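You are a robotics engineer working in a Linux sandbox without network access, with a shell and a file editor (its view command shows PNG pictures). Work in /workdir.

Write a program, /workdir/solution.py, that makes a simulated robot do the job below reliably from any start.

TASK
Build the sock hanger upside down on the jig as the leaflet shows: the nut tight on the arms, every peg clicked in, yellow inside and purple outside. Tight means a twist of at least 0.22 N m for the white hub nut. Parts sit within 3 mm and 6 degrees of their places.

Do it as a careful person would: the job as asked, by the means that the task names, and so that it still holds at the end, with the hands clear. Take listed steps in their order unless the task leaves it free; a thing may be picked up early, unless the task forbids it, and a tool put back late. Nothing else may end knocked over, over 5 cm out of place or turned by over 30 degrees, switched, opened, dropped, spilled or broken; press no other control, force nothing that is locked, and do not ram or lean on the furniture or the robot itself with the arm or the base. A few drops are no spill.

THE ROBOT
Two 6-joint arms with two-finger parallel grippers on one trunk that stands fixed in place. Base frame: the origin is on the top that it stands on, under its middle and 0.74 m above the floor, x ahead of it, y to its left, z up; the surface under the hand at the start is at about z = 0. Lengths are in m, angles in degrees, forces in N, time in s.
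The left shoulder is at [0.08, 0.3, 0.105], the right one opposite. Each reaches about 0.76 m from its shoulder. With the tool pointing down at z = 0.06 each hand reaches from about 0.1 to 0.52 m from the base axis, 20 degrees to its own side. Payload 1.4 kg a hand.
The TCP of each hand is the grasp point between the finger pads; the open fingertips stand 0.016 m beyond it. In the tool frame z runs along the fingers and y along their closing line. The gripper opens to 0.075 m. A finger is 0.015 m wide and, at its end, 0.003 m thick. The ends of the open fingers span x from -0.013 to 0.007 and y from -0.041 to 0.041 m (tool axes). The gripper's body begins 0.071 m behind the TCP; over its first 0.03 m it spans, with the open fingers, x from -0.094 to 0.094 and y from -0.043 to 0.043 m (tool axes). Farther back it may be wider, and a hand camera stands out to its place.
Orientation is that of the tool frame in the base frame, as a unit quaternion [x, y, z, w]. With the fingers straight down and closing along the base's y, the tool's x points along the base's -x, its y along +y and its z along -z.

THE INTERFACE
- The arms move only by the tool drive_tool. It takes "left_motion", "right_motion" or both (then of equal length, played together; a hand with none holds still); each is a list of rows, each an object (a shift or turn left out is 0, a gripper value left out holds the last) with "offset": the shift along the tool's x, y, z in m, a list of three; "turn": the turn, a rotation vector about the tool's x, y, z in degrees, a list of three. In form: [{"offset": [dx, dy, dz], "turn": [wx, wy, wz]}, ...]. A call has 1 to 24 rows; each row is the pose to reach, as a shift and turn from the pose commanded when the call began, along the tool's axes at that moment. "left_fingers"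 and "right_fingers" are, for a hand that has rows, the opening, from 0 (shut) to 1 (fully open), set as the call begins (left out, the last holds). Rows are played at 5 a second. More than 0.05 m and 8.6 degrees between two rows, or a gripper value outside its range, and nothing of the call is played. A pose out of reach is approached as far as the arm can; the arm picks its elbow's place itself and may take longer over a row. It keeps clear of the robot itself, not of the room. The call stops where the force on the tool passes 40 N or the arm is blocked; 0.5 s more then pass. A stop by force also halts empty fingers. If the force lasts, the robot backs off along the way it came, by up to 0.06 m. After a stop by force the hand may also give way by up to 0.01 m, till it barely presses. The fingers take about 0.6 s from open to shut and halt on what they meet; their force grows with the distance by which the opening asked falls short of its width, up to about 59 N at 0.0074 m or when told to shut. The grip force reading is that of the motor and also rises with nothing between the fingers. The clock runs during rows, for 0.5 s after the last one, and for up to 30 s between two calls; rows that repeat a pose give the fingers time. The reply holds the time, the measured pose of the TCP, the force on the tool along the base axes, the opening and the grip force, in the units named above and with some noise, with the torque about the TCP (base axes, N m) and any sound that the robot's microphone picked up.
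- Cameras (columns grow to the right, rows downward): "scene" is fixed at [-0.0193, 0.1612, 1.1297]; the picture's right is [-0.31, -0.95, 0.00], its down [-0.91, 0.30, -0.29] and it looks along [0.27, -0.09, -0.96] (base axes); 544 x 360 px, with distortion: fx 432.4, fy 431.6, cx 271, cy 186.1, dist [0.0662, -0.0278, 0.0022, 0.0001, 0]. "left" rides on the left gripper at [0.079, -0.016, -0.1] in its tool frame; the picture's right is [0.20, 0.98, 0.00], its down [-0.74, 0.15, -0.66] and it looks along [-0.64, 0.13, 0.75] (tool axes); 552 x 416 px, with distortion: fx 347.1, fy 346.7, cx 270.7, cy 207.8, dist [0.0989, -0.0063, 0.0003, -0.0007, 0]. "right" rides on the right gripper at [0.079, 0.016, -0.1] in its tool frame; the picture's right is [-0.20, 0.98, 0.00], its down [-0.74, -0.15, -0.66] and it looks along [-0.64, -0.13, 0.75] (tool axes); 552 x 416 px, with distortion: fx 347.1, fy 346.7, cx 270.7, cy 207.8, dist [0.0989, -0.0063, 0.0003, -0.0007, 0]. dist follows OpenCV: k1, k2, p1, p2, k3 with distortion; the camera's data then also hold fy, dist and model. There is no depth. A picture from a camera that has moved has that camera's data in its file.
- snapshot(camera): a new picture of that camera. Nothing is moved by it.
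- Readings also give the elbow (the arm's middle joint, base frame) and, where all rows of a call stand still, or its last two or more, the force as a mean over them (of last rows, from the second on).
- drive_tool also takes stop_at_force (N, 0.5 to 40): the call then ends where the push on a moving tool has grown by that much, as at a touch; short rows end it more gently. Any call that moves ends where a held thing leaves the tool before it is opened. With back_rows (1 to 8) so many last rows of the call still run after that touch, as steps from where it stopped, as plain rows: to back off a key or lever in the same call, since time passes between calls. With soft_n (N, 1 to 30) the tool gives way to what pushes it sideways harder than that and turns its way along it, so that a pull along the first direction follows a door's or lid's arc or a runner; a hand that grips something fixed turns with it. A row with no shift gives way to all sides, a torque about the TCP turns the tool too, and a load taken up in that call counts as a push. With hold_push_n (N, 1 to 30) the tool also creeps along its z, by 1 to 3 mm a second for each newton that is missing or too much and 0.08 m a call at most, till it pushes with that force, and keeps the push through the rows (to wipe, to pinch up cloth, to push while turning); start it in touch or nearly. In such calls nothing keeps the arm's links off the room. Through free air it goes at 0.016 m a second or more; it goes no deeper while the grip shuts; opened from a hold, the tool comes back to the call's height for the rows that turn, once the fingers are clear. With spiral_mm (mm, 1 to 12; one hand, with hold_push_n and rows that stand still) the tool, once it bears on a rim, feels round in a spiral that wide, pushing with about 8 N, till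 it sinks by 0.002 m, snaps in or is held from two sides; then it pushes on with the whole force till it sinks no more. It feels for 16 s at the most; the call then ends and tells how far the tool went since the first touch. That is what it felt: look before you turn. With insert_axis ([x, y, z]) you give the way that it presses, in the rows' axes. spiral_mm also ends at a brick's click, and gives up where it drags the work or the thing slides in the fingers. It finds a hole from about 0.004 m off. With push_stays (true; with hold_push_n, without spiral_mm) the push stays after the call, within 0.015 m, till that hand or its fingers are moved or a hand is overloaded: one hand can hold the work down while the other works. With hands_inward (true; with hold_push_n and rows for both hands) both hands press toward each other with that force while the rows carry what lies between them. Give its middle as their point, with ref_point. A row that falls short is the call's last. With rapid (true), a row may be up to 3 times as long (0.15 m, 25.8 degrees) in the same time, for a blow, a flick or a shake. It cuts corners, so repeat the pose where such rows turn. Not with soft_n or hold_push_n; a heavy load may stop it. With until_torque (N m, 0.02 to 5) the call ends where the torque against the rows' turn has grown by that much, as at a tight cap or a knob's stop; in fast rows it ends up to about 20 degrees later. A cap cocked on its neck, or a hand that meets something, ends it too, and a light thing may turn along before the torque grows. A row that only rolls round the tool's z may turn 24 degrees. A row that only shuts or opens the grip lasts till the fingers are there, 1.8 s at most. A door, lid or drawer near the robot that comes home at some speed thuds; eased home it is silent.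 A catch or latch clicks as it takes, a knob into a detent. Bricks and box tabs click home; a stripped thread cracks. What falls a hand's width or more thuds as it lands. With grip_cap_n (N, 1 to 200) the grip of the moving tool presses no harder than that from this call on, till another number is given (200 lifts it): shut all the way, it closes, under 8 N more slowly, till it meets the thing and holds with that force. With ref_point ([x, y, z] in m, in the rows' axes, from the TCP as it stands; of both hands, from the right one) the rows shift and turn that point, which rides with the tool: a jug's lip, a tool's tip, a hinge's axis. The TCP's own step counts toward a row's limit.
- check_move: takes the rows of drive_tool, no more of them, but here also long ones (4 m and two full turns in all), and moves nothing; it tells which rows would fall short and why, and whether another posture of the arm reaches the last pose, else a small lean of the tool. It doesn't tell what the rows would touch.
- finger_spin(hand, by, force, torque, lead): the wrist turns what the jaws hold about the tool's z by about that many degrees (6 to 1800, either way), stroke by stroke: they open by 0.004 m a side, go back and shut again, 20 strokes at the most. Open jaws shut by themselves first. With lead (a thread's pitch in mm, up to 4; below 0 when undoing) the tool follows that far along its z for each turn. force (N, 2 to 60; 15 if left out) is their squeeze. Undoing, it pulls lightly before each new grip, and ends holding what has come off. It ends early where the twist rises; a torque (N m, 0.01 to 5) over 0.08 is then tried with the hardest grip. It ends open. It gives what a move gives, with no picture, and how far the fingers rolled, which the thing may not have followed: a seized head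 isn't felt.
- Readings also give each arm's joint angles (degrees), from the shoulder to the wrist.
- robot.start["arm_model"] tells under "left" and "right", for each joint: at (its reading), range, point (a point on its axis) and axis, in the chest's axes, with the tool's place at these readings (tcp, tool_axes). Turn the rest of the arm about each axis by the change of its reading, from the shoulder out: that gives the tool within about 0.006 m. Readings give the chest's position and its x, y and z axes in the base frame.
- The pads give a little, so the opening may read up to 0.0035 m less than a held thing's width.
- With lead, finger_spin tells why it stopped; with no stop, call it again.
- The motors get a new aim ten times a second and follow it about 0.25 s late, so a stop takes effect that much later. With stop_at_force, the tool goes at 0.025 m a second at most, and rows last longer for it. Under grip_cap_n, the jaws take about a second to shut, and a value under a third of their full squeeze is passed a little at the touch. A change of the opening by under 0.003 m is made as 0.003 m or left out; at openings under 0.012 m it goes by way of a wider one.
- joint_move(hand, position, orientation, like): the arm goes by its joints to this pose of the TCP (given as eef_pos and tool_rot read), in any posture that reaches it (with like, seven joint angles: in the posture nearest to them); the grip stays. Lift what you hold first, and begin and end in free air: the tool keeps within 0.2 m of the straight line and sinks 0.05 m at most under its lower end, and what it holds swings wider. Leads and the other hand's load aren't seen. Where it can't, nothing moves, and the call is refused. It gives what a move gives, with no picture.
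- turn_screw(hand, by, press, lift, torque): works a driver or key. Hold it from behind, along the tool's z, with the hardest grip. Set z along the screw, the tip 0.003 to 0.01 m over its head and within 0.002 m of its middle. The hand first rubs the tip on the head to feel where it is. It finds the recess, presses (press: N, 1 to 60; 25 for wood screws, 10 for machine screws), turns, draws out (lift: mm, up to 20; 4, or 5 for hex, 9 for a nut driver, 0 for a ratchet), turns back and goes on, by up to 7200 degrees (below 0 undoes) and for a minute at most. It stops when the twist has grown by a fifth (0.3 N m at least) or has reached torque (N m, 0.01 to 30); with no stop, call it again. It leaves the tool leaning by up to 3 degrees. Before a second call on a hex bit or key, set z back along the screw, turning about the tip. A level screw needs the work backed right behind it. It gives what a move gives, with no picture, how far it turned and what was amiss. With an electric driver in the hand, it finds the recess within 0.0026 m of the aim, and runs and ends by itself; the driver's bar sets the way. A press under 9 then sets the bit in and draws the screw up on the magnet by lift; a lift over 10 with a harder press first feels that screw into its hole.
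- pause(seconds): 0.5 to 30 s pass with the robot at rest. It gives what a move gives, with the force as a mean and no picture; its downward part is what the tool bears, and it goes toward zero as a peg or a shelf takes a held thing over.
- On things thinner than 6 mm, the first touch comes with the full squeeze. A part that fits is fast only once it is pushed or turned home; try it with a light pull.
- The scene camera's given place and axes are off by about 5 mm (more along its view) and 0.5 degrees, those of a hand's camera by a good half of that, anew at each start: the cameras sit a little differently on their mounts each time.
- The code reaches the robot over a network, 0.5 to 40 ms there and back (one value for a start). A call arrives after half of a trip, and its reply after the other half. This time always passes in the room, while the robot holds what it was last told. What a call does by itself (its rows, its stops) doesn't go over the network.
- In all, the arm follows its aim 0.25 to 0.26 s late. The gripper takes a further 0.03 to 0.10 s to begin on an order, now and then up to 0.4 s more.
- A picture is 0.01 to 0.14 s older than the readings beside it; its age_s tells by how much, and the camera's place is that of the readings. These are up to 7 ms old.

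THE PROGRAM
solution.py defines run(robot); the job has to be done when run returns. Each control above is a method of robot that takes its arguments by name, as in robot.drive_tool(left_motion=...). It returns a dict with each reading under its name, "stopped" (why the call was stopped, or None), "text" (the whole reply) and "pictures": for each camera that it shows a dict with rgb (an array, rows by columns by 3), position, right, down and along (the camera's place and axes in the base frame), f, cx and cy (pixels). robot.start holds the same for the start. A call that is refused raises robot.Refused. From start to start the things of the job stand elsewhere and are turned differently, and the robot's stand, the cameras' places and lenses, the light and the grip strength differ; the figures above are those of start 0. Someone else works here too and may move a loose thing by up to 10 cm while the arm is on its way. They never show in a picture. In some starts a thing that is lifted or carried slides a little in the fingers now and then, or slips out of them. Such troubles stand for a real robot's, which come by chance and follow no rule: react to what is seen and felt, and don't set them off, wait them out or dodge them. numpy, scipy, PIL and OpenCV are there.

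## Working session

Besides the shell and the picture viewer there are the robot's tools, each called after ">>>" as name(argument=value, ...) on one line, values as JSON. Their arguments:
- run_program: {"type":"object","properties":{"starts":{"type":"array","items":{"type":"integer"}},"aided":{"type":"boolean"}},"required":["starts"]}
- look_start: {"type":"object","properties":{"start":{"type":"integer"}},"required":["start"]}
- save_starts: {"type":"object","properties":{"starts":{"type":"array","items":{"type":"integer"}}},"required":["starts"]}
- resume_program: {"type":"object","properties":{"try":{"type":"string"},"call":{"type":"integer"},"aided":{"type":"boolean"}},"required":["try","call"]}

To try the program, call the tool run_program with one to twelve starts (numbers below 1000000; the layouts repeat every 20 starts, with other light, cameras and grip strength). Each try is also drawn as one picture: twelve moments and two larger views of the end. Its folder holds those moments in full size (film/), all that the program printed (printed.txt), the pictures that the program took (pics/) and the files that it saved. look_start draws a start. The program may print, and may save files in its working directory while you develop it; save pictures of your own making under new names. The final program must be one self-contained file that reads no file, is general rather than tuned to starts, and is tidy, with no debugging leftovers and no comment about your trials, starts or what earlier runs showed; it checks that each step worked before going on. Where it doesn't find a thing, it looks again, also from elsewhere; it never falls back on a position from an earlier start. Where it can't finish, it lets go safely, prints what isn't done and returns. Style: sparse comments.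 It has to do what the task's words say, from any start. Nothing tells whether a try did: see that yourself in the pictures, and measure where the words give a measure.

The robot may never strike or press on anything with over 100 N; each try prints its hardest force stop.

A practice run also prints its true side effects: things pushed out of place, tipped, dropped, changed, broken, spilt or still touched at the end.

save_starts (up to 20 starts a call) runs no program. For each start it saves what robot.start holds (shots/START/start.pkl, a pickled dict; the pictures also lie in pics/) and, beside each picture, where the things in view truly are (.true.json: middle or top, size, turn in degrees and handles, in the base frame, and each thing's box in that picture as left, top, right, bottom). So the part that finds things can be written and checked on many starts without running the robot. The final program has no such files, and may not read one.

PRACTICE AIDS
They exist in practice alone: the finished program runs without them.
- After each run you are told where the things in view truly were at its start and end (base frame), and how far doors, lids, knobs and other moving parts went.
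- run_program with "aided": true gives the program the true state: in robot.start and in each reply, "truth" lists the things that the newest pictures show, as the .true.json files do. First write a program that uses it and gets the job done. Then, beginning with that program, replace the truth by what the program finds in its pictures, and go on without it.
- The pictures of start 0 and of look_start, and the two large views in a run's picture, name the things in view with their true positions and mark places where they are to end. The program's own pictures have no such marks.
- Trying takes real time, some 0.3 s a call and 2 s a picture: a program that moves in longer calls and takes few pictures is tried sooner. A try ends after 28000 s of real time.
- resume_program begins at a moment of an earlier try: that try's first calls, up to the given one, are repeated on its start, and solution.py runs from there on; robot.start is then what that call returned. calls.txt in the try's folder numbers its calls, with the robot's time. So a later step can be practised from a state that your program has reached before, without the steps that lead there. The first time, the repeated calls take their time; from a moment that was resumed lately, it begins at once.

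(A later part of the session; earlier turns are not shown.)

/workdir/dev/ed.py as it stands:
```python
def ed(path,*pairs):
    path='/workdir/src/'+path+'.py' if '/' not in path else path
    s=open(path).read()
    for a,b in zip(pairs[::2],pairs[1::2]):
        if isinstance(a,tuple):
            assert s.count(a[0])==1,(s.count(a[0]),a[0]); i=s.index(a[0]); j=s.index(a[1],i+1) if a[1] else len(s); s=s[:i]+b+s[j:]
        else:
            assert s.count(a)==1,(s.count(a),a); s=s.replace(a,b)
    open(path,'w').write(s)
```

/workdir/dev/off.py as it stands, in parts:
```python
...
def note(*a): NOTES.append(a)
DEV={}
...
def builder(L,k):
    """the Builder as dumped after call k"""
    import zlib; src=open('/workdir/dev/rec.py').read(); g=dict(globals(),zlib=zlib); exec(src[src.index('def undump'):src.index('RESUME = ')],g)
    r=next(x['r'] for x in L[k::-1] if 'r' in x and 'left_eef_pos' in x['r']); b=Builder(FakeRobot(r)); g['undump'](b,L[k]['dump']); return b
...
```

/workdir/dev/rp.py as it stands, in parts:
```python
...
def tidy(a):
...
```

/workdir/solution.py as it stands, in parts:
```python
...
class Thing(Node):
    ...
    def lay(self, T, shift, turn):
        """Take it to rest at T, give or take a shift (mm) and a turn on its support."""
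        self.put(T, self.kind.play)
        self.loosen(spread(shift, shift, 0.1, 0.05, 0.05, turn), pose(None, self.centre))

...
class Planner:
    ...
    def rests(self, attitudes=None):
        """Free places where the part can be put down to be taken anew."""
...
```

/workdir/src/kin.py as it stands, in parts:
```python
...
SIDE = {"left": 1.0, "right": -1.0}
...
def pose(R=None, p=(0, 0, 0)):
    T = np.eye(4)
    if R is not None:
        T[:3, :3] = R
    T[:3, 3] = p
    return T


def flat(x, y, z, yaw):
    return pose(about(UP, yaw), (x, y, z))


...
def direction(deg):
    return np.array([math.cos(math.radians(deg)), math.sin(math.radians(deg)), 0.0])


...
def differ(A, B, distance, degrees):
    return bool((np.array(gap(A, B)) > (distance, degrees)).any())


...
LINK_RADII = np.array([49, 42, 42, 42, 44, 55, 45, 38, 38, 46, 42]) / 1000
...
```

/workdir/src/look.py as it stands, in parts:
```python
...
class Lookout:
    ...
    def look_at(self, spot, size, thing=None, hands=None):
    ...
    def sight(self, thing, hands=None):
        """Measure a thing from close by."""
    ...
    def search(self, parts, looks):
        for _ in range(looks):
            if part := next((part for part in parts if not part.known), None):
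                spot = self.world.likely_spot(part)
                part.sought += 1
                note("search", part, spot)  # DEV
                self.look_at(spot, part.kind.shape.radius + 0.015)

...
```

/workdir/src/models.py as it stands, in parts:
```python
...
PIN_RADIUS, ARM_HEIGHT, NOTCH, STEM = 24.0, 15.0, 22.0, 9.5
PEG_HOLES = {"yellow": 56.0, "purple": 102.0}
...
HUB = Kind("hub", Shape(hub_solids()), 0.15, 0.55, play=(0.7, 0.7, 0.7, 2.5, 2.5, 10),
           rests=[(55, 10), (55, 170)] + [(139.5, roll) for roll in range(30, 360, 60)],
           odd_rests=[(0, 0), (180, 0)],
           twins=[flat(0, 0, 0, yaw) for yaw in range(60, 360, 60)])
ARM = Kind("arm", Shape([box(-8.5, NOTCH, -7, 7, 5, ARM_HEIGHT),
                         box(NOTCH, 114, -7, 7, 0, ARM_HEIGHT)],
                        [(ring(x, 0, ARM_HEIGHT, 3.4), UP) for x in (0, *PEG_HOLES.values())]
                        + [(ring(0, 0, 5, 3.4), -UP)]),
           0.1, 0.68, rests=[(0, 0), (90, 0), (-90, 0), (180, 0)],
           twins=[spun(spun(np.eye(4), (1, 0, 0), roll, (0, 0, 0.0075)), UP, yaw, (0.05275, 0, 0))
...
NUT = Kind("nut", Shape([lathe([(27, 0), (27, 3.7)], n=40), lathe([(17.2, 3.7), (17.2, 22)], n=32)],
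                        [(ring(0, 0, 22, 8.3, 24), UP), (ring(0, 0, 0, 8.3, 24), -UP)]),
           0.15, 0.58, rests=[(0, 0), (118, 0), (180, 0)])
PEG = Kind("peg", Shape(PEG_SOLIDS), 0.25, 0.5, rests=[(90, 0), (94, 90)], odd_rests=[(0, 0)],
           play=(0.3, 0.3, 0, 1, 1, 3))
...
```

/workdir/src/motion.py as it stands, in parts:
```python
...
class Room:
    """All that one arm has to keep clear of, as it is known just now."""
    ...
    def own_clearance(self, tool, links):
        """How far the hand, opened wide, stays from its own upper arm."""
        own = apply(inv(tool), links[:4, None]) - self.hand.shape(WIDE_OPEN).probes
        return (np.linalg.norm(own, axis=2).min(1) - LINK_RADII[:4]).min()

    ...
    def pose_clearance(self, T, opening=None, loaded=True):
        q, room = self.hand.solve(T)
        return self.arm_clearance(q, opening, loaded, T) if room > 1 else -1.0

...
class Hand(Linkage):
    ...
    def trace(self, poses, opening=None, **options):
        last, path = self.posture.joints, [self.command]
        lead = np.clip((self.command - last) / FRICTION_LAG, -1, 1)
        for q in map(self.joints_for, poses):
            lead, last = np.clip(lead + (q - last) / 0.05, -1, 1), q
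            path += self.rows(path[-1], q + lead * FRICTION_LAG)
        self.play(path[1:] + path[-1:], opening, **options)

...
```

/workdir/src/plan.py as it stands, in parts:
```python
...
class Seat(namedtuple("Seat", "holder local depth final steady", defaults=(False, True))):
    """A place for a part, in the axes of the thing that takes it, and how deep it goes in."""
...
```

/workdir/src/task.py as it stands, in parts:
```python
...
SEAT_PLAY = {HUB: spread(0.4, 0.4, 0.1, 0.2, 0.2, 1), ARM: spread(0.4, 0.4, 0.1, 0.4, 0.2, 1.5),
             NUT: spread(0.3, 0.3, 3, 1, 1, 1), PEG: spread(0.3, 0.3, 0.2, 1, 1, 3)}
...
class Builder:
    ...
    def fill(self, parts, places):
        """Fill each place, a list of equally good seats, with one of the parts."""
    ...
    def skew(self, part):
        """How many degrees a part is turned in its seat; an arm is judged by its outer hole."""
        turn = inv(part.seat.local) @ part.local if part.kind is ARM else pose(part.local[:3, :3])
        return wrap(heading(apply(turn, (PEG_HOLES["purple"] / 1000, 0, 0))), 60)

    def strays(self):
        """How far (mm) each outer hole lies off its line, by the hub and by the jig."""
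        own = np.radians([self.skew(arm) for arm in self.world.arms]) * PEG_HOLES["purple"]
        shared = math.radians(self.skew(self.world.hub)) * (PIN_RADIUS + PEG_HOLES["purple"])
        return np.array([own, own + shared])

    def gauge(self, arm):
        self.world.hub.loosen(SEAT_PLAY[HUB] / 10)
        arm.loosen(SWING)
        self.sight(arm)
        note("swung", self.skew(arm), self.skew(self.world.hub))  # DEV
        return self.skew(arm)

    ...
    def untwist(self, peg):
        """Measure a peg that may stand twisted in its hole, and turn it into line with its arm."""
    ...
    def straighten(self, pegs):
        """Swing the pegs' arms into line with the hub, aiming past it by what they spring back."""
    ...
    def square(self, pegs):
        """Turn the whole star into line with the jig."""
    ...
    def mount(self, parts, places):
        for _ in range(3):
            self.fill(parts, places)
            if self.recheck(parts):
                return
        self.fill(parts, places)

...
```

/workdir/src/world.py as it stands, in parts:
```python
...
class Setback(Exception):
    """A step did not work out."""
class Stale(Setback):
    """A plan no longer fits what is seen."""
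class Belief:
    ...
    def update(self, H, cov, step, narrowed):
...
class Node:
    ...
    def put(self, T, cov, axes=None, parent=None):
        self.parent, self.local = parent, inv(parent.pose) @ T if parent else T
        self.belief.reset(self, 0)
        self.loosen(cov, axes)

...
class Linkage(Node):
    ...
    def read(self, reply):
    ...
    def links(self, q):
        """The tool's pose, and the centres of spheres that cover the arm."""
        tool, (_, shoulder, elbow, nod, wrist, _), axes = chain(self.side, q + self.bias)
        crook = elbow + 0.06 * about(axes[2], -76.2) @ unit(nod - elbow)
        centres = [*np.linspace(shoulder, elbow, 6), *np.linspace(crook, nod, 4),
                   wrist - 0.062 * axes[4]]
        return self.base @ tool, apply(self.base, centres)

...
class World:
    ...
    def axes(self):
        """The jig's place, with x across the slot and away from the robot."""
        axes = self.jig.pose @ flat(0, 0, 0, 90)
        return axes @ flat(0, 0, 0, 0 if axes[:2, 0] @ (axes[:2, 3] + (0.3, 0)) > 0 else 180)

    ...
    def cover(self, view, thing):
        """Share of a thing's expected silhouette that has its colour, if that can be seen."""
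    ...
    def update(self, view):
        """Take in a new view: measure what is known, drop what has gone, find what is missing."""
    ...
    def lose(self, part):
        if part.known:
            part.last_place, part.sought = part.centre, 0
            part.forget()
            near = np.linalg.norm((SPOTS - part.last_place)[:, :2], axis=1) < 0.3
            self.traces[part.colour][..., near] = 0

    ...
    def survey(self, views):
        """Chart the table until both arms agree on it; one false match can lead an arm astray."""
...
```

View /workdir/v/a.png

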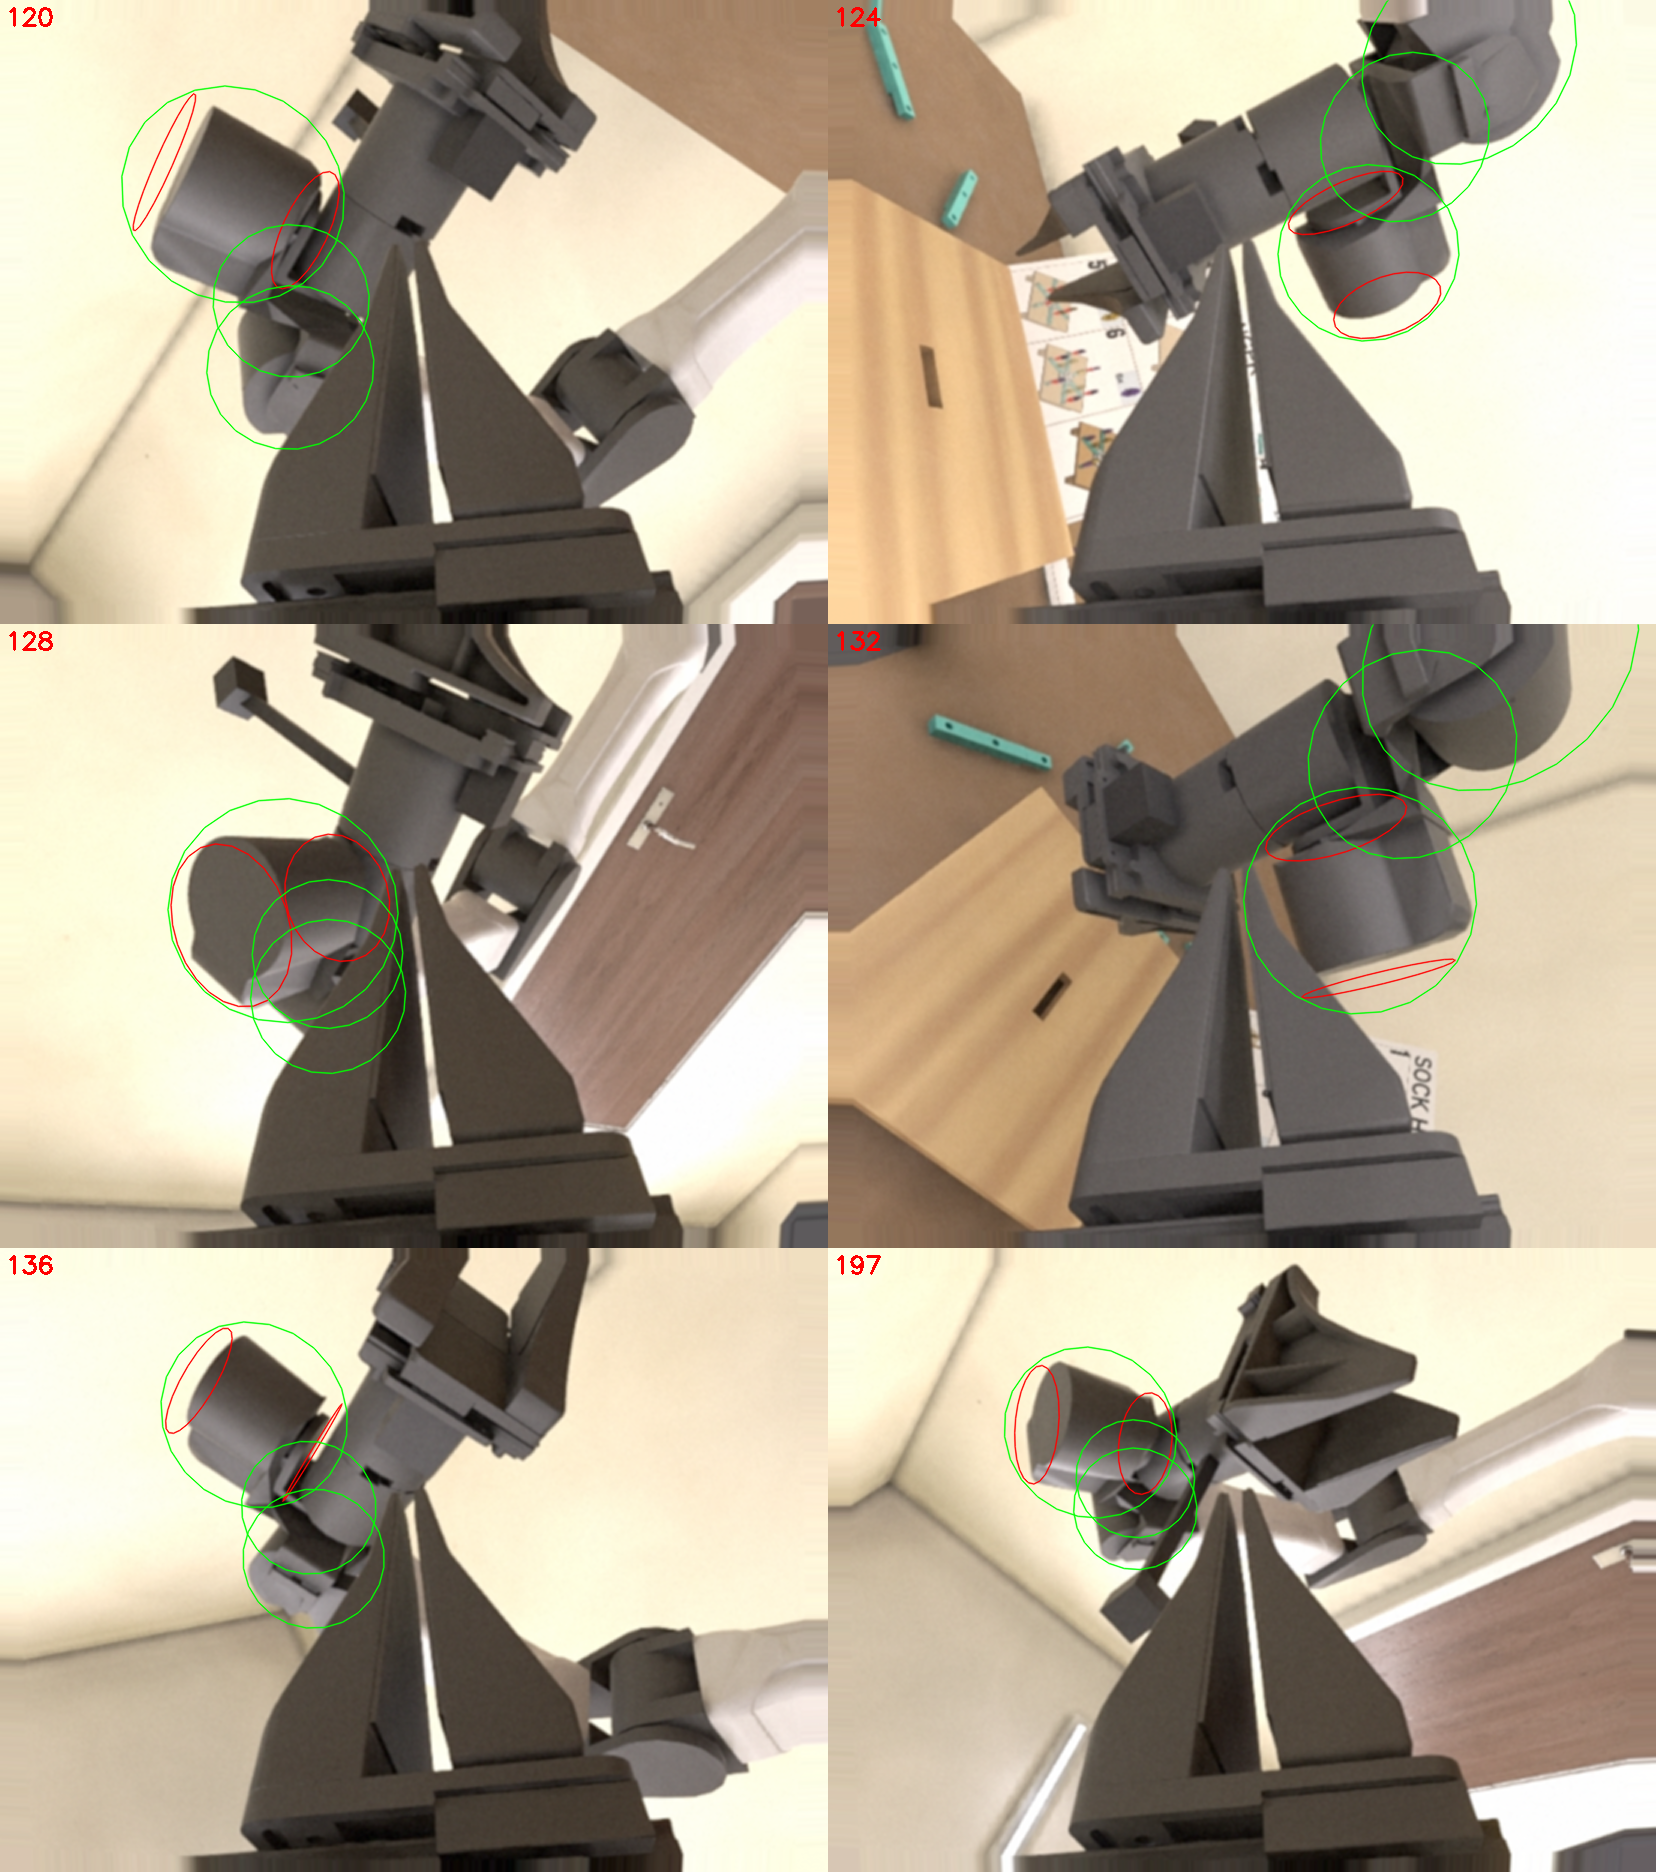

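```bash
cd /workdir; ls -la runs/*/log.pkl | awk '{print $5/1e6, $9}' | tr '\n' ';' | cut -c1-2500; df -h . | tail -1; sed -n 494,520p src/world.py; cat dev/hl.sh; cat dev/sum.py
```

```text
26.271 runs/006_start7/log.pkl;17.3005 runs/007_start0/log.pkl;17.3002 runs/007_start1/log.pkl;17.3003 runs/007_start2/log.pkl;17.3003 runs/007_start3/log.pkl;17.3006 runs/007_start4/log.pkl;17.3004 runs/007_start5/log.pkl;17.3003 runs/007_start6/log.pkl;17.3004 runs/007_start7/log.pkl;17.3004 runs/007_start8/log.pkl;17.3009 runs/007_start9/log.pkl;17.3003 runs/008_start10/log.pkl;17.3003 runs/008_start11/log.pkl;17.3021 runs/008_start12/log.pkl;17.3006 runs/008_start13/log.pkl;17.3002 runs/008_start14/log.pkl;17.3003 runs/008_start15/log.pkl;17.3003 runs/008_start16/log.pkl;17.3006 runs/008_start17/log.pkl;17.3005 runs/008_start18/log.pkl;17.3003 runs/008_start19/log.pkl;2.48514 runs/009_start10/log.pkl;2.51578 runs/009_start12/log.pkl;12.6484 runs/010_start19/log.pkl;1.09925 runs/011_start5/log.pkl;9.42181 runs/012_start2/log.pkl;10.2635 runs/012_start5/log.pkl;13.5619 runs/013_start2/log.pkl;17.3229 runs/013_start5/log.pkl;1.04839 runs/014_start5/log.pkl;1.55632 runs/015_start5/log.pkl;34.6707 runs/016_start2/log.pkl;21.8679 runs/017_start5/log.pkl;1.45254 runs/018_start2/log.pkl;2.09349 runs/020_start2/log.pkl;1.56928 runs/021_start3/log.pkl;27.6733 runs/022_start0/log.pkl;39.2774 runs/023_start5/log.pkl;4.8771 runs/026_start21/log.pkl;12.457 runs/031_start102/log.pkl;10.6531 runs/031_start106/log.pkl;11.4958 runs/031_start109/log.pkl;10.9083 runs/031_start112/log.pkl;10.2926 runs/031_start115/log.pkl;31.1058 runs/032_start102/log.pkl;19.7326 runs/032_start106/log.pkl;14.5192 runs/032_start109/log.pkl;27.1839 runs/032_start115/log.pkl;14.137 runs/039_start120/log.pkl;0.019204 runs/040_start120/log.pkl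;6.33973 runs/042_start146/log.pkl;19.1991 runs/043_start146/log.pkl;6.34468 runs/044_start146/log.pkl;7.15779 runs/045_start146/log.pkl;19.5527 runs/046_start146/log.pkl;25.1516 runs/048_start202/log.pkl;32.7385 runs/048_start204/log.pkl;24.7523 runs/048_start208/log.pkl;9.64377 runs/048_start213/log.pkl;25.9007 runs/048_start219/log.pkl;39.9955 runs/050_start225/log.pkl;34.6774 runs/050_start233/log.pkl;18.9041 runs/056_start313/log.pkl;
/dev/vda        252G  3.5G   78G   5% /
        moved = differ(best.pose, stay.pose, 0.001, 1.5)
        if moved and best.score > (0.6 if astray else 0.85) * part.kind.score:
            note("slip", stay.score, best.score, gap(best.pose, T))  # DEV
            part.local = inv(tool) @ best.pose
            part.loosen((A @ SLIP @ A.T + roll) / 4)

    def touch(self, part, holder, rise):
        """A held part was felt to be higher than thought: it lies nearer to the camera."""
        eye = apply(inv(part.pose), part.parent.camera.pose[:3, 3])
        doubt = np.r_[0.005 * unit(eye), 0, 0, 0]
        part.loosen(np.outer(doubt, doubt) + spread(0, 0, 0, 1, 1, 0))
        H, cov = self.belief.relative(part, holder)
        gain = cov[2] / (cov[2, 2] + 0.0002 ** 2)
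        self.belief.update(H, cov, gain * rise, cov - np.outer(gain, cov[2]))
        note("touch", rise)  # DEV

    def obscured(self, hand, tool):
        """Share of a hand's load that other things would hide from its camera."""
        pts = apply(tool @ hand.load.local, hand.load.kind.shape.probes[::3])
        eye = (tool @ hand.camera.local)[:3, 3]
        others = [thing for thing in self.present() if thing is not hand.load]
        return np.average(screened(eye, pts, others), weights=np.square(pts - eye).sum(1) ** -2)

    def update(self, view):
        """Take in a new view: measure what is known, drop what has gone, find what is missing."""
        for part in self.parts:
            if part.parent is view.hand:
#!/bin/bash
# hl.sh start from to : short headlines
/workdir/dev/tr.sh $1 | awk -F'[][]' -v a=$2 -v b=$3 '$2>=a && $2<=b' | sed -E 's/ at \[[^]]*\]//; s/ tilt [0-2] [0-2] True//; s/ cpu [0-9]+//; s/down \[0. 0. 0.\]/down/; s/ cost / c/; s/yellow peg/yel/; s/purple peg/pur/' | cut -c1-130
import re,sys,glob,itertools
for s in sys.argv[1:]:
    d=sorted(glob.glob(f'/workdir/runs/*_start{s}'))[-1]; out=[]
    for l in open(d+'/trace.txt'):
        m=re.match(r'\[(\d+)\] +((DROPPED|SETBACK|stale|slip|touch|gone|DRAG \(|tight|search|REFUSED|doubled|found).*)',l)
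        if not m or m[3]=='found' and int(m[1])<112: continue
        t=re.sub(r'np.float\d+|the | lies otherwise than thought| \[.install.*|array','',m[2]); t=re.sub(r'(search [a-z ]+) \[.*',r'\1',t); t=re.sub(r'0(\.\d\d\d?)\d*',r'\1',t); t=re.sub(' +',' ',t).replace('yellow peg','yel').replace('purple peg','pur').replace("can't be reached",'NR').replace('SETBACK','!')
        out.append((m[1],t[:60]))
    print('==',s,'; '.join(f"{g[0][0]} {k}"+(f' x{len(g)}' if len(g)>1 else '') for k,g in ((k,list(g)) for k,g in itertools.groupby(out,lambda o:o[1])))[:1500])
```

```bash
cd /workdir; ls runs/*/trace.txt | wc -l; ls runs/0{29,33,41}*/trace.txt; sed -n 300,312p runs/033_start77/trace.txt | cut -c1-220; cat > dev/st1.py <<'E'
import re,glob,numpy as np
S=[];G=[]
for f in sorted(glob.glob('/workdir/runs/0[2-5]*/trace.txt')):
    if int(f.split('/')[3][:3])<27: continue
    ls=open(f).read().split('\n')
    for k,l in enumerate(ls):
        m=re.search(r'settle \[([^\]]*)\]',l)
        if m:
            v=np.array(m[1].split(),float); S.append((np.linalg.norm(v),np.linalg.norm(v*(1,1,.15)),f.split('/')[3],l.split(']')[0][1:],v))
a=np.array([s[0] for s in S]); print(len(a),np.percentile(a,[50,90,99,99.9]))
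for s in sorted(S,key=lambda s:-s[0])[:45]: print('%.1f'%s[0],s[2],s[3],s[4])
E
python dev/st1.py
```

```text
119
runs/029_start60/trace.txt
runs/029_start62/trace.txt
runs/029_start65/trace.txt
runs/029_start66/trace.txt
runs/029_start67/trace.txt
runs/029_start69/trace.txt
runs/033_start77/trace.txt
runs/033_start78/trace.txt
runs/033_start81/trace.txt
runs/033_start84/trace.txt
runs/033_start86/trace.txt
runs/033_start89/trace.txt
runs/041_start140/trace.txt
runs/041_start143/trace.txt
runs/041_start145/trace.txt
runs/041_start146/trace.txt
runs/041_start149/trace.txt
runs/041_start159/trace.txt
[327]   look arm 96 s70 r3 x4|arm* 74 s75 r3 x0|arm 93 s64 r3 x1 +0pegs
[328]    r 483.8 tcp [318.41  10.7  102.6 ] lag [ 0.25 -0.1  -0.21] F [-1.2, -0.9, 0.2] M [0.0, -0.04, -0.01] w 0.0134 51.9   settle [ 0.22 -0.13 -0.18]
[329]    r 485.6 tcp [318.65   9.82  90.49] lag [-0.1   0.54 -1.03] F [1.3, 1.3, 0.9] M [-0.01, 0.0, 0.0] w 0.0134 52.8  
[330]    r 488.1 tcp [317.88  10.    88.97] lag [-1.2  -0.99 -2.65] F [-0.5, -1.2, 0.3] M [0.03, -0.03, 0.0] w 0.0134 51.8  
[331]   look arm 94 s67 r3 x1|arm* 72 s75 r3 x1|arm 94 s49 r3 x5 +0pegs
[331] down [0. 0. 0.] [-1.06 -0.45 -0.52]
[332]    r 489.4 tcp [317.71  10.13  89.19] lag [-1.2  -0.99 -2.65] F [-0.13, -0.31, 0.33] M [0.01, 0.01, 0.01] w 0.0234 0.1  
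[333]    r 491.1 tcp [314.22   8.46 118.02] lag [-1.53  0.12  2.78] F [0.7, 0.1, -0.4] M [0.0, -0.02, 0.04] w 0.0234 0  
[334]   look arm 94 s79 r3 x2|arm 80 s90 r19 x1|arm 57 s61 r3 x9|arm 94 s57 r3 x3|hub 49 s36 r3 x7 +0pegs
[334] seated arm [-1.4  -0.42 -0.07] 0.1227
[334] PICK arm [0.43 0.25 0.01] left cost 1.615 w 0.014 at [56.    0.   13.85] lean 10 10 to [0.37 0.06 0.07] tilt 0 0 True cpu 47
[335]    r 496.3 tcp [ 225.05 -489.34  203.99] lag [ 0.   -0.29 -1.05] F [1.1, -0.5, 1.8] M [0.0, -0.02, 0.02] w 0.0234 0  
[337]    l 498 tcp [216.25 503.49 209.14] lag [-0.9  -0.11  0.15] F [0.62, 0.81, 0.92] M [-0.04, 0.0, -0.01] w 0.0041 0  
5483 [0.92908557 2.22193598 4.25325367 8.92052331]
9.7 030_start118 972 [-3.72 -5.22 -7.3 ]
9.6 030_start118 973 [-4.13 -4.71 -7.22]
9.3 030_start118 974 [-4.12 -4.52 -6.96]
9.1 030_start118 952 [-7.15 -5.45 -1.58]
9.1 030_start118 954 [-6.52 -5.31 -3.41]
9.0 030_start118 953 [-6.67 -5.73 -1.81]
8.9 030_start118 955 [-5.98 -5.   -4.21]
8.7 030_start118 975 [-4.2  -4.32 -6.3 ]
7.9 030_start118 992 [-1.94 -2.31 -7.29]
7.7 030_start118 993 [-1.83 -2.36 -7.12]
7.6 030_start118 982 [-6.9  -2.74 -1.64]
7.6 030_start118 985 [-5.66 -1.79 -4.72]
7.6 030_start118 965 [-4.6  -2.21 -5.61]
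7.5 030_start118 994 [-2.05 -2.36 -6.79]
7.5 030_start118 964 [-4.58 -2.33 -5.41]
7.2 030_start118 963 [-4.9  -2.89 -4.36]
7.0 030_start118 962 [-5.35 -2.56 -3.76]
6.8 030_start118 1034 [ 0.52 -5.55 -3.96]
6.8 030_start118 984 [-5.84 -2.4  -2.44]
6.6 030_start118 983 [-6.1  -1.94 -1.79]
6.5 050_start221 356 [-1.6  -1.22 -6.15]
6.3 030_start118 1035 [ 0.53 -5.31 -3.39]
6.2 050_start229 575 [1.21 1.7  5.86]
6.1 030_start118 995 [-2.3  -2.24 -5.18]
5.9 050_start221 351 [2.29 0.04 5.42]
5.8 030_start118 1036 [ 0.69 -4.99 -2.82]
5.7 051_start266 346 [-1.34  0.36 -5.54]
5.6 041_start143 134 [0.11 0.57 5.57]
5.6 051_start239 204 [ 0.7  -0.8   5.49]
5.6 030_start103 135 [1.2  1.92 5.1 ]
5.4 027_start36 960 [ 0.9  -0.63  5.32]
5.4 027_start36 135 [0.35 0.   5.41]
5.4 028_start53 821 [3.21 3.4  2.73]
5.3 050_start229 528 [1.   0.09 5.2 ]
5.0 030_start101 591 [1.24 0.08 4.88]
4.8 028_start53 822 [3.55 2.95 1.48]
4.8 030_start118 1037 [ 0.22 -4.2  -2.3 ]
4.8 053_start263 135 [0.98 0.68 4.61]
4.8 030_start103 759 [0.32 2.02 4.3 ]
4.7 029_start69 538 [ 0.75 -0.22  4.62]
4.7 027_start39 255 [1.44 0.23 4.45]
4.6 028_start57 403 [0.54 0.22 4.6 ]
4.5 053_start260 216 [ 0.16 -0.63  4.46]
4.5 028_start53 132 [0.92 0.9  4.3 ]
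4.5 028_start55 834 [-0.32  1.48 -4.2 ]
```

```bash
cd /workdir/dev; sed -i 's/^a=np.array(\[s\[0\]/a=np.array([s[1]/; s/sorted(S,key=lambda s:-s\[0\])\[:45\]: print(.%.1f.%s\[0\]/[s for s in sorted(S,key=lambda s:-s[1]) if "030_start118" not in s[2]][:14]: print("%.1f"%s[1]/' st1.py; python st1.py; cat p5.py; cat m1.py; sed -n 1,200p ../src/vision.py | sed -n 1,110p
```

```text
5483 [0.59040749 1.18314169 2.10290966 6.45645235]
4.7 028_start53 821 [3.21 3.4  2.73]
4.6 028_start53 822 [3.55 2.95 1.48]
3.1 030_start111 164 [ 0.79 -2.96  2.77]
2.9 028_start53 831 [-2.22 -1.74 -2.86]
2.7 029_start69 1103 [ 0.65 -2.57  2.04]
2.7 028_start53 824 [-1.22 -2.31 -3.28]
2.6 028_start58 163 [ 1.84 -1.76  2.2 ]
2.5 033_start84 163 [ 1.   -2.23  2.48]
2.4 028_start55 165 [ 0.3  -2.39  2.33]
2.4 050_start221 351 [2.29 0.04 5.42]
2.4 029_start69 657 [ 2.31 -0.57  1.63]
2.4 030_start103 135 [1.2  1.92 5.1 ]
2.4 041_start149 140 [0.48 2.33 0.49]
2.3 041_start149 273 [ 2.28 -0.35  2.04]
from off import *
np.set_printoptions(precision=3,suppress=True,linewidth=200)
for st in map(int,sys.argv[1:]):
    w,H=synth(st); S=spread(1,1,1,1,1,1); t0=time.time()
    for h in H: h.take(Posture(PARKED.copy(),np.zeros(6),0.02))
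    w.hub.put(w.jig.pose@flat(0,0,.07,0),S,parent=w.jig); w.nut.put(w.hub.pose@flat(0,0,.015,0),S,parent=w.hub)
    for a,yaw in zip(w.arms,range(0,360,60)): a.put(w.hub.pose@flat(*direction(yaw)*PIN_RADIUS/1000,yaw),S,parent=w.hub)
    if st==0:
        p=min((p for p in w.pegs if p.known and p.colour=='purple'),key=lambda p:np.linalg.norm(p.centre[:2]-(.323,-.34))) if all(p.known for p in w.pegs) else next(p for p in w.pegs if not p.known)
        b=builder(L:=loadlog('029:60'),max(k for k,e in enumerate(L) if 'dump' in e and k<920)); del L
        T=next(q.pose for q in b.world.pegs if q.known and q.pose[2,2]<.5); p.lay(T,1,1)
    out=[]
    for colour,x in PEG_HOLES.items():
        parts=[p for p in w.pegs if p.colour==colour]
        places=[[Seat(arm,flat(x/1000,0,ARM_HEIGHT/1000,yaw),STEM/1000,True) for yaw in (0,180)] for arm in w.arms]
        while parts:
            p,pl=next_pair(H,parts,places); s=''; stops=[]
            for _ in range(5):
                m=Planner(H,p).best(pl,stops)
                if not m: s+='NONE'; p.put(pl[0].pose,S,parent=pl[0].holder); break
                stops=m.stops; T=m.seat.pose@m.grasp.tool
                s+=m.hand.side[0]+('E' if end_on(m.grasp.tool) else '')+('%d'%angle(T[:3,2],-UP) if m.seat.final else 't' if m.seat.depth else '_')
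                p.put(m.seat.pose,S,parent=m.seat.holder if m.seat.depth else None)
                if m.seat.final: break
            out.append(s); parts.remove(p); places=[q for q in places if q is not pl]
    print(st,*out,round(time.time()-t0),flush=True)
# mover stress: is there a grasp or drag after a random shift?
from off import *
import time
np.set_printoptions(precision=3,suppress=True,linewidth=200)
half=int(sys.argv[1]); N=int(sys.argv[2]); rng=np.random.default_rng(half+10); tot=dict(plain=0,skew=0,drag=0,none=0); bad=[]
for st in range(half%2,20,2):
    w,H=synth(st); hub0=w.hub.pose
    for part in [w.hub,w.nut,*w.arms]:
        if not part.known or part is w.hub and part.pose[2,2]>.9: continue
        if part is not w.hub: w.hub.put(w.jig.pose@flat(0,0,.07,0),spread(1,1,1,1,1,1))
        T0=part.pose
        for k in range(N):
            for _ in range(50):
                T=shifted(T0,rng.uniform(.05,.1)*direction(rng.uniform(0,360))); pts=apply(T,part.kind.shape.probes)
                if apply(inv(w.axes()),pts)[:,0].max()<.425 and STAND.distance(pts).min()>.003 and all(t.kind.shape.distance(apply(inv(t.pose),pts*(1,1,0)+z*UP)).min()>.008 for t in w.present() if t is not part for z in (0.001,.01,.06)): break
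            else: continue
            part.lay(T,1,1); p=Planner(H,part); res=None; t=time.time()
            for hand,room in zip(p.hands,p.rooms):
                c=awkwardness(hand,[T],[0],[g.tool for g in p.grasps])[0]
                if any(p.workable(room,p.origin,p.grasps[j]) for j in np.argsort(c)[:np.isfinite(c).sum()]): res='plain'; break
            if not res: res='skew' if p.skewed() else 'drag' if p.drag(0) else 'none'
            tot[res]+=1
            if res in('none',): print(st,part,res,part.centre,round(heading(T[:3,0])),'jig frame',apply(inv(w.axes()),part.centre)[:2],round(time.time()-t),flush=True); bad.append((st,w.things.index(part),T))
            part.lay(T0,1,1)
print(tot); pickle.dump(bad,open(f'/tmp/bad{half}.pkl','wb'))


# ---------------------------------------------------------------- pictures

Edges = namedtuple("Edges", "points tangents lands contour rim share")
Fit = namedtuple("Fit", "pose step cov score count")


def ramp(values, zero, one):
    return np.clip((values - zero) / (one - zero), 0, 1)


class View:
    """An undistorted picture of a hand camera, with a soft mask for each colour."""

    def __init__(self, picture, hand):
        self.hand, self.posture = hand, hand.posture
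        self.focal = np.array([picture["f"], picture.get("fy", picture["f"])])
        self.middle = np.array([picture["cx"], picture["cy"]])
        self.size = picture["rgb"].shape[1::-1]
        K = np.column_stack([np.eye(3, 2) * self.focal, (*self.middle, 1)])
        dist = np.array(picture.get("dist", np.zeros(5)), float)
        source = cv2.initUndistortRectifyMap(K, dist, None, K, self.size, cv2.CV_32FC2)[0]
        self.inside = ((source > 3) & (source < np.subtract(self.size, 4))).all(2)
        rgb = cv2.remap(np.float32(picture["rgb"]), source, None, cv2.INTER_CUBIC,
                        borderMode=cv2.BORDER_REPLICATE)
        self.image = cv2.GaussianBlur(rgb, (0, 0), 0.7).clip(1)
        self.gripper = self.silhouette(hand.parts, 5)
        self.grey = np.median(self.image[self.gripper], axis=0)
        self.gripper |= self._limbs()
        red, green, blue = cv2.split(self.image / self.grey)
        self.warmth = (red - blue) / np.maximum.reduce([red, green, blue])

    def _limbs(self):
        canvas = np.zeros(self.size[::-1], np.uint8)
        for hand in (self.hand, self.hand.other):
            for centre, radius in zip(hand.links(hand.posture.joints)[1], LINK_RADII):
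                if apply(inv(self.camera), centre)[2] > 0.05:
                    cv2.circle(canvas, self.project(centre).astype(int).tolist(),
                               int(radius * self.pixels_per_metre(centre)), 1, -1)
        return canvas > 0

    def colours(self):
        hue, saturation, value = cv2.split(cv2.cvtColor(self.image / self.grey, cv2.COLOR_RGB2HSV))

        def tinted(centre, width, pale, full):
            return (ramp(abs(hue - centre), width + 4, width) * ramp(saturation, pale, full)
                    * ramp(value, 0.6, 0.9))

        around = cv2.morphologyEx(value * (self.warmth > 0.2), cv2.MORPH_CLOSE, np.ones((45, 45)))
        colours = {"teal": tinted(175, 32, 0.15, 0.3), "purple": tinted(272, 32, 0.25, 0.4),
                   "yellow": np.maximum(tinted(51, 13, 0.55, 0.7), tinted(52, 8, 0.36, 0.46)),
                   "white": ramp(self.warmth, 0.2, 0.1) * ramp(saturation, 0.33, 0.25)
                   * ramp(value, 1.3, 1.7) * ~self.gripper,
                   "black": ramp(value, 1.9, 1.4) * ramp(saturation, 0.35, 0.22),
                   "slot": ramp(value / around.clip(0.1), 0.8, 0.65) * ~self.gripper
                   * (self.warmth > 0.15)}
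        load = self.hand.load
        if load and load.colour != "white":
            between = self.silhouette([load], 12) & ~self.silhouette(self.hand.parts, 0)
            shade = 0.6 * ramp(value, 1.1, 0.9) * between
            colours[load.colour] = np.maximum(colours[load.colour], shade)
        colours["pegs"] = np.maximum(colours["yellow"], colours["purple"])
        return {name: np.float32(mask) for name, mask in colours.items()}

    def shed(self):
        """Free the colour masks, which are too large to keep for many views."""
        vars(self).pop("colours", None)

    @property
    def camera(self):
        return self.hand.camera.pose

    def project(self, pts):
        seen = apply(inv(self.camera), pts)
        return seen[..., :2] / seen[..., 2:].clip(0.005) * self.focal + self.middle

    def pixels_per_metre(self, point):
        return self.focal[0] / max(apply(inv(self.camera), point)[2], 0.05)

    def ground(self, uv, height):
        """Where the rays through these pixels come down to a height."""
        camera = self.camera
        rays = (uv - self.middle) / self.focal @ camera[:3, :2].T + camera[:3, 2]
        return camera[:3, 3] + rays * (height - camera[2, 3]) / rays[..., 2:].clip(None, -0.01)

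    def lookup(self, image, uv):
        u, v = np.moveaxis(np.clip(uv + 0.5, 0, np.subtract(self.size, 1)).astype(int), -1, 0)
        return image[v, u]

    def paint(self, canvas, shape, T, corner=(0, 0), scale=1.0):
        uv = (self.project(apply(T, shape.corners)) - corner) * scale
        for part in np.split(np.int32(uv.clip(-4000, 4000) * 8), shape.splits):
            cv2.fillConvexPoly(canvas, cv2.convexHull(part), 1, shift=3)
        return canvas

    def silhouette(self, things, grow):
        canvas = np.zeros(self.size[::-1], np.uint8)
        for thing in things:
            self.paint(canvas, thing.kind.shape, thing.pose)
        return cv2.dilate(canvas, np.ones((2 * grow + 1, 2 * grow + 1))) > 0

    def on_wood(self, blob):
        """How much of a blob's surroundings has the warm tone of the table."""
        around = (cv2.dilate(np.uint8(blob), np.ones((9, 9))) > 0) & ~blob & ~self.gripper
        warm = around & self.inside & (self.warmth > 0.2)
        return ramp(warm.sum() / (around.sum() + 1), 0.2, 0.6)

    def repeats(self, earlier, part):
```

```bash
cd /workdir/dev; cat > e30.py <<'E'
from ed import ed
ed('kin','38, 38, 46, 42]) / 1000','38, 38, 46, 48]) / 1000')
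ed('world','wrist - 0.062 * axes[4]]','wrist + 0.066 * SIDE[self.side] * axes[4]]')
ed('motion','''        least = min((apart.min(1) - LINK_RADII).min() - 0.02, (near - LINK_RADII).min() - 0.02,
                    self.own_clearance(tool, links) - 0.008)
        moving, radii = links[2:], LINK_RADII[2:]
''','''        moving, radii = links[2:], LINK_RADII[2:]
        least = min((apart.min(1) - LINK_RADII).min() - 0.02, (near - LINK_RADII).min() - 0.02,
                    self.own_clearance(tool, links) - 0.008, (moving[:, 2] - radii).min())
''',
'''            if np.linalg.norm((T - self.pose)[:3, 3] * (1, 1, 0.15)) < tolerance:
                break
''','''            miss = np.linalg.norm((T - self.pose)[:3, 3] * (1, 1, 0.15))
            if miss < tolerance:
                break
            if miss > 0.005:
                raise Setback("something is in the hand's way")
''')
ed('task','''            if not part.known or differ(part.pose, planned, 0.008, 6):
                raise Stale(f"the {part} lies otherwise than thought")
            return part.pose @ grasp.entry @ pose(None, (0, 0, -back))
''','''            if part.known and not differ(part.pose, planned, 0.008, 6):
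                T = part.pose @ grasp.entry @ pose(None, (0, 0, -back))
                if Room(hand, [part]).pose_clearance(T, grasp.opening) > -0.002:
                    return T
            raise Stale(f"the {part} lies otherwise than thought")
''',
('    def align(self):','    def mount(self'),'''    def inspect(self):
        """Gauge all arms, and tell whether every peg is still in its hole."""
        world = self.world
        for peg in world.pegs:
            peg.seen_in = None
        for arm in world.arms:
            self.gauge(arm)
        for peg in world.pegs:
            if not (peg.seen_in or self.sight(peg)):
                views = (self.lookout.look_at(peg.centre, 0.02, peg) for _ in range(3))
                covers = [view and world.cover(view, peg) for view in views]
                note("covers", peg, covers)  # DEV
                if sum(cover is not None and cover < 0.25 for cover in covers) > 1:
                    world.lose(peg)
        return all(peg.seat for peg in world.pegs)

    def align(self):
        """Bring arms and pegs into line; False if a peg turns out to be missing."""
        outer = [peg for peg in self.world.pegs if peg.colour == "purple"]
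        for limit in (1.6, 2.0, 2.3, 2.6):
            if not self.inspect():
                return False
            for peg in self.world.pegs:
                self.untwist(peg)
            note("strays", self.strays().ravel())  # DEV
            if abs(self.strays()).max() < limit:
                return True
            self.straighten(outer)
            self.square(sorted(outer, key=lambda peg: abs(self.skew(peg.parent))))
        return self.inspect()

''',
('        for colour, x in PEG_HOLES.items():\n            self.fill','    def withdraw'),'''        for _ in range(3):
            for colour, x in PEG_HOLES.items():
                self.fill([peg for peg in world.pegs if peg.colour == colour], [
                    [Seat(arm, flat(x / 1000, 0, ARM_HEIGHT / 1000, yaw), STEM / 1000, True)
                     for yaw in (0, 180)] for arm in world.arms])
            note("mark")  # DEV
            if self.align():
                break

''')
E
python e30.py
cat > r32.py <<'E'
from rp import *
w,H,PIC,view=tidy(sys.argv[1]); ns=sorted(PIC)
views=[view(n,.075 if n<=0 else .004) for n in ns[:24]]
w.survey(views)
for n in ns[24:]:
    if n>105: break
    w.update(view(n,.004))
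w.hub.put(w.jig.pose@flat(0,0,.07,0),SEAT_PLAY[HUB],parent=w.jig); w.nut.put(w.hub.pose@flat(0,0,.015,0),SEAT_PLAY[NUT],parent=w.hub); w.hub.seat=w.nut.seat=1
for k,(a,yaw) in enumerate(zip(w.arms,range(0,360,60))):
    a.put(w.hub.pose@flat(*direction(yaw)*PIN_RADIUS/1000,yaw),SEAT_PLAY[ARM],parent=w.hub); a.seat=1
    for p,x in ((w.pegs[k],.056),(w.pegs[6+k],.102)): p.put(a.pose@flat(x,0,.015,0),SEAT_PLAY[PEG],parent=a); p.seat=1; p.seen_in=None
for n in ns:
    if int(sys.argv[2])<=n<=int(sys.argv[3]):
        v=view(n,.004); w.update(v)
        print(n,' '.join('%s%3s'%('*' if p.seen_in is v else ' ','-' if (c:=w.cover(v,p)) is None else int(100*c)) for p in w.pegs))
print([bool(p.seen_in) for p in w.pegs])
E
time python r32.py 055:313 1157 1187
```

```text
1157    - * 91 * 83 * 92 * 90 * 92    - * 79    -    - *  - * 86
1160 * 93    -    -    - * 85 * 90 * 87    -    -    - * 87 * 79
1163 * 91 * 96 *  -    - * 91    - * 92    -    -    - * 91    -
1166 * 87 * 93    -    - *  - * 86 * 83 * 86    -    -    - * 83
1169    - * 91 * 96 * 97 * 96    -    - * 80    0 *  - * 82    -
1172 * 80 * 83    -    -    - * 81 * 87    -    -    -    - * 90
1175    -    - * 86 * 91 * 91    -    - * 79    0 * 87    -    -
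1178    - *  - * 95 * 94 * 92 *  -    -    -    0    - * 73    -
1181    - *  - * 92 * 93 * 91 * 92    - * 64    0 *  - * 78    -
1187 * 89 * 90 * 92 * 93 * 92 *  - *  -    -    0    - *  -    -
[True, True, True, True, True, True, True, True, False, True, True, True]
real	0m41.907s
user	0m44.940s
sys	0m0.417s
```

```bash
cd /workdir/dev; diff -r ../src ../src_054 | grep -c '^[<>]'; md5sum ../solution.py; python - <<'E'
s=open('p5.py').read()
i=s.index("        b=builder("); j=s.index("    out=[]")
s=s[:i]+"        p.lay(w.tray.pose@flat(.06,-.04,.016,LY)@PEG.rests[0],1,1)\n"+s[j:]
s=s.replace("for st in map(int,sys.argv[1:]):","LY=40\nfor st in map(int,sys.argv[1:]):")
open('p5.py','w').write(s)
E
(timeout 550 python p5.py 0 1 2 3 4 5 6 7 8 9 > /tmp/p5a.txt 2>&1 &) ; timeout 550 python p5.py 10 11 12 13 14 15 16 17 18 19 > /tmp/p5b.txt 2>&1; sleep 20; cat /tmp/p5a.txt /tmp/p5b.txt | cut -c1-200
```

```text
61
a189937ef0ed7d3eb47f505fc07416c5  ../solution.py
0 r20 r30 r20 l20 r10 l40 r20 l30 r10 r10 r_r56 l30 2
1 l19 l19 l9 l9 l9 l9 l19 l19 l9 l9 l9 l9 0
2 r20 r29 r29 r19 r20 r9 r30 r39 rtl39 r9 r20 r9 1
3 l19 r29 l29 r19 l9 l29 l19 l29 r19 l19 l19 r19 0
4 r29 l29 r20 rtl30 r19 r19 l29 r29 r20 rtl30 r9 r19 1
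5 r19 l19 r20 rtr20 l9 rtl9 r9 l19 r20 r20 l19 rtl9 4
6 l20 l20 rtl30 l10 l10 l10 l30 l30 l40 l10 l10 r40 1
7 r20 l29 r29 l19 r19 l29 r19 l19 l19 rtl19 l19 r9 1
8 l20 r30 l29 r20 l10 l29 l20 l29 r20 l19 l20 r20 0
9 l20 l19 rtl19 l10 l9 l9 l30 l29 l39 l10 l9 l19 0
10 l20 r30 l30 r30 l10 l30 l20 l30 r30 l20 l20 r20 1
11 r20 r20 r20 r10 r10 r10 r20 r30 r30 r10 r10 r10 0
12 l20 l19 l19 l9 l9 l9 l20 l29 l19 l9 l9 l9 0
13 r19 l29 r29 r19 l19 r29 l29 l29 r19 r19 l29 r29 0
14 r29 l29 r19 rtl29 r19 r19 l29 r29 r19 rtl29 r9 r19 1
15 r19 l29 r30 l19 r19 r20 r19 l19 l19 r30 l19 r9 0
16 l19 r29 l29 r29 l9 l29 l19 l29 r19 l19 l19 r19 0
17 r29 l29 r20 rtl30 r19 r19 l29 r29 r20 rtl30 r9 r19 1
18 r20 r19 r10 r19 r19 r9 r29 r19 r30 r9 r19 r9 0
19 r20 r30 r20 r30 r10 r20 r30 r40 r10 rtl30 r10 r20 1
```

```bash
cd /workdir/dev; (timeout 560 python m1.py 0 4 > /tmp/m1a.txt 2>&1 &) ; timeout 560 python m1.py 1 4 > /tmp/m1b.txt 2>&1; sleep 15; cat /tmp/m1a.txt /tmp/m1b.txt | cut -c1-200
```

```text
{'plain': 270, 'skew': 25, 'drag': 12, 'none': 0}
```

```bash
sleep 45; cat /tmp/m1a.txt; ps aux | grep m1.py | head -3; cd /workdir; for s in 300 306 309 310 316; do ls runs/055_start$s/film.png; done; python - <<'E'
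import cv2,numpy as np
ims=[cv2.imread(f'/workdir/runs/055_start{s}/film/'+sorted(__import__('os').listdir(f'/workdir/runs/055_start{s}/film'))[-1]) for s in (300,306,309,310,316,313)]
for im,s in zip(ims,(300,306,309,310,316,313)): cv2.putText(im,str(s),(5,25),0,.8,(0,0,255),2)
cv2.imwrite('/workdir/v/a.png',np.vstack([np.hstack(ims[:3]),np.hstack(ims[3:])]))
E
```

```text
agent     4076  0.0  0.0   7696  3200 ?        S    16:05   0:00 timeout 560 python m1.py 0 4
agent     4106  0.0  0.0   4320  2640 ?        S    16:11   0:00 grep m1.py
runs/055_start300/film.png
runs/055_start306/film.png
runs/055_start309/film.png
runs/055_start310/film.png
runs/055_start316/film.png
```

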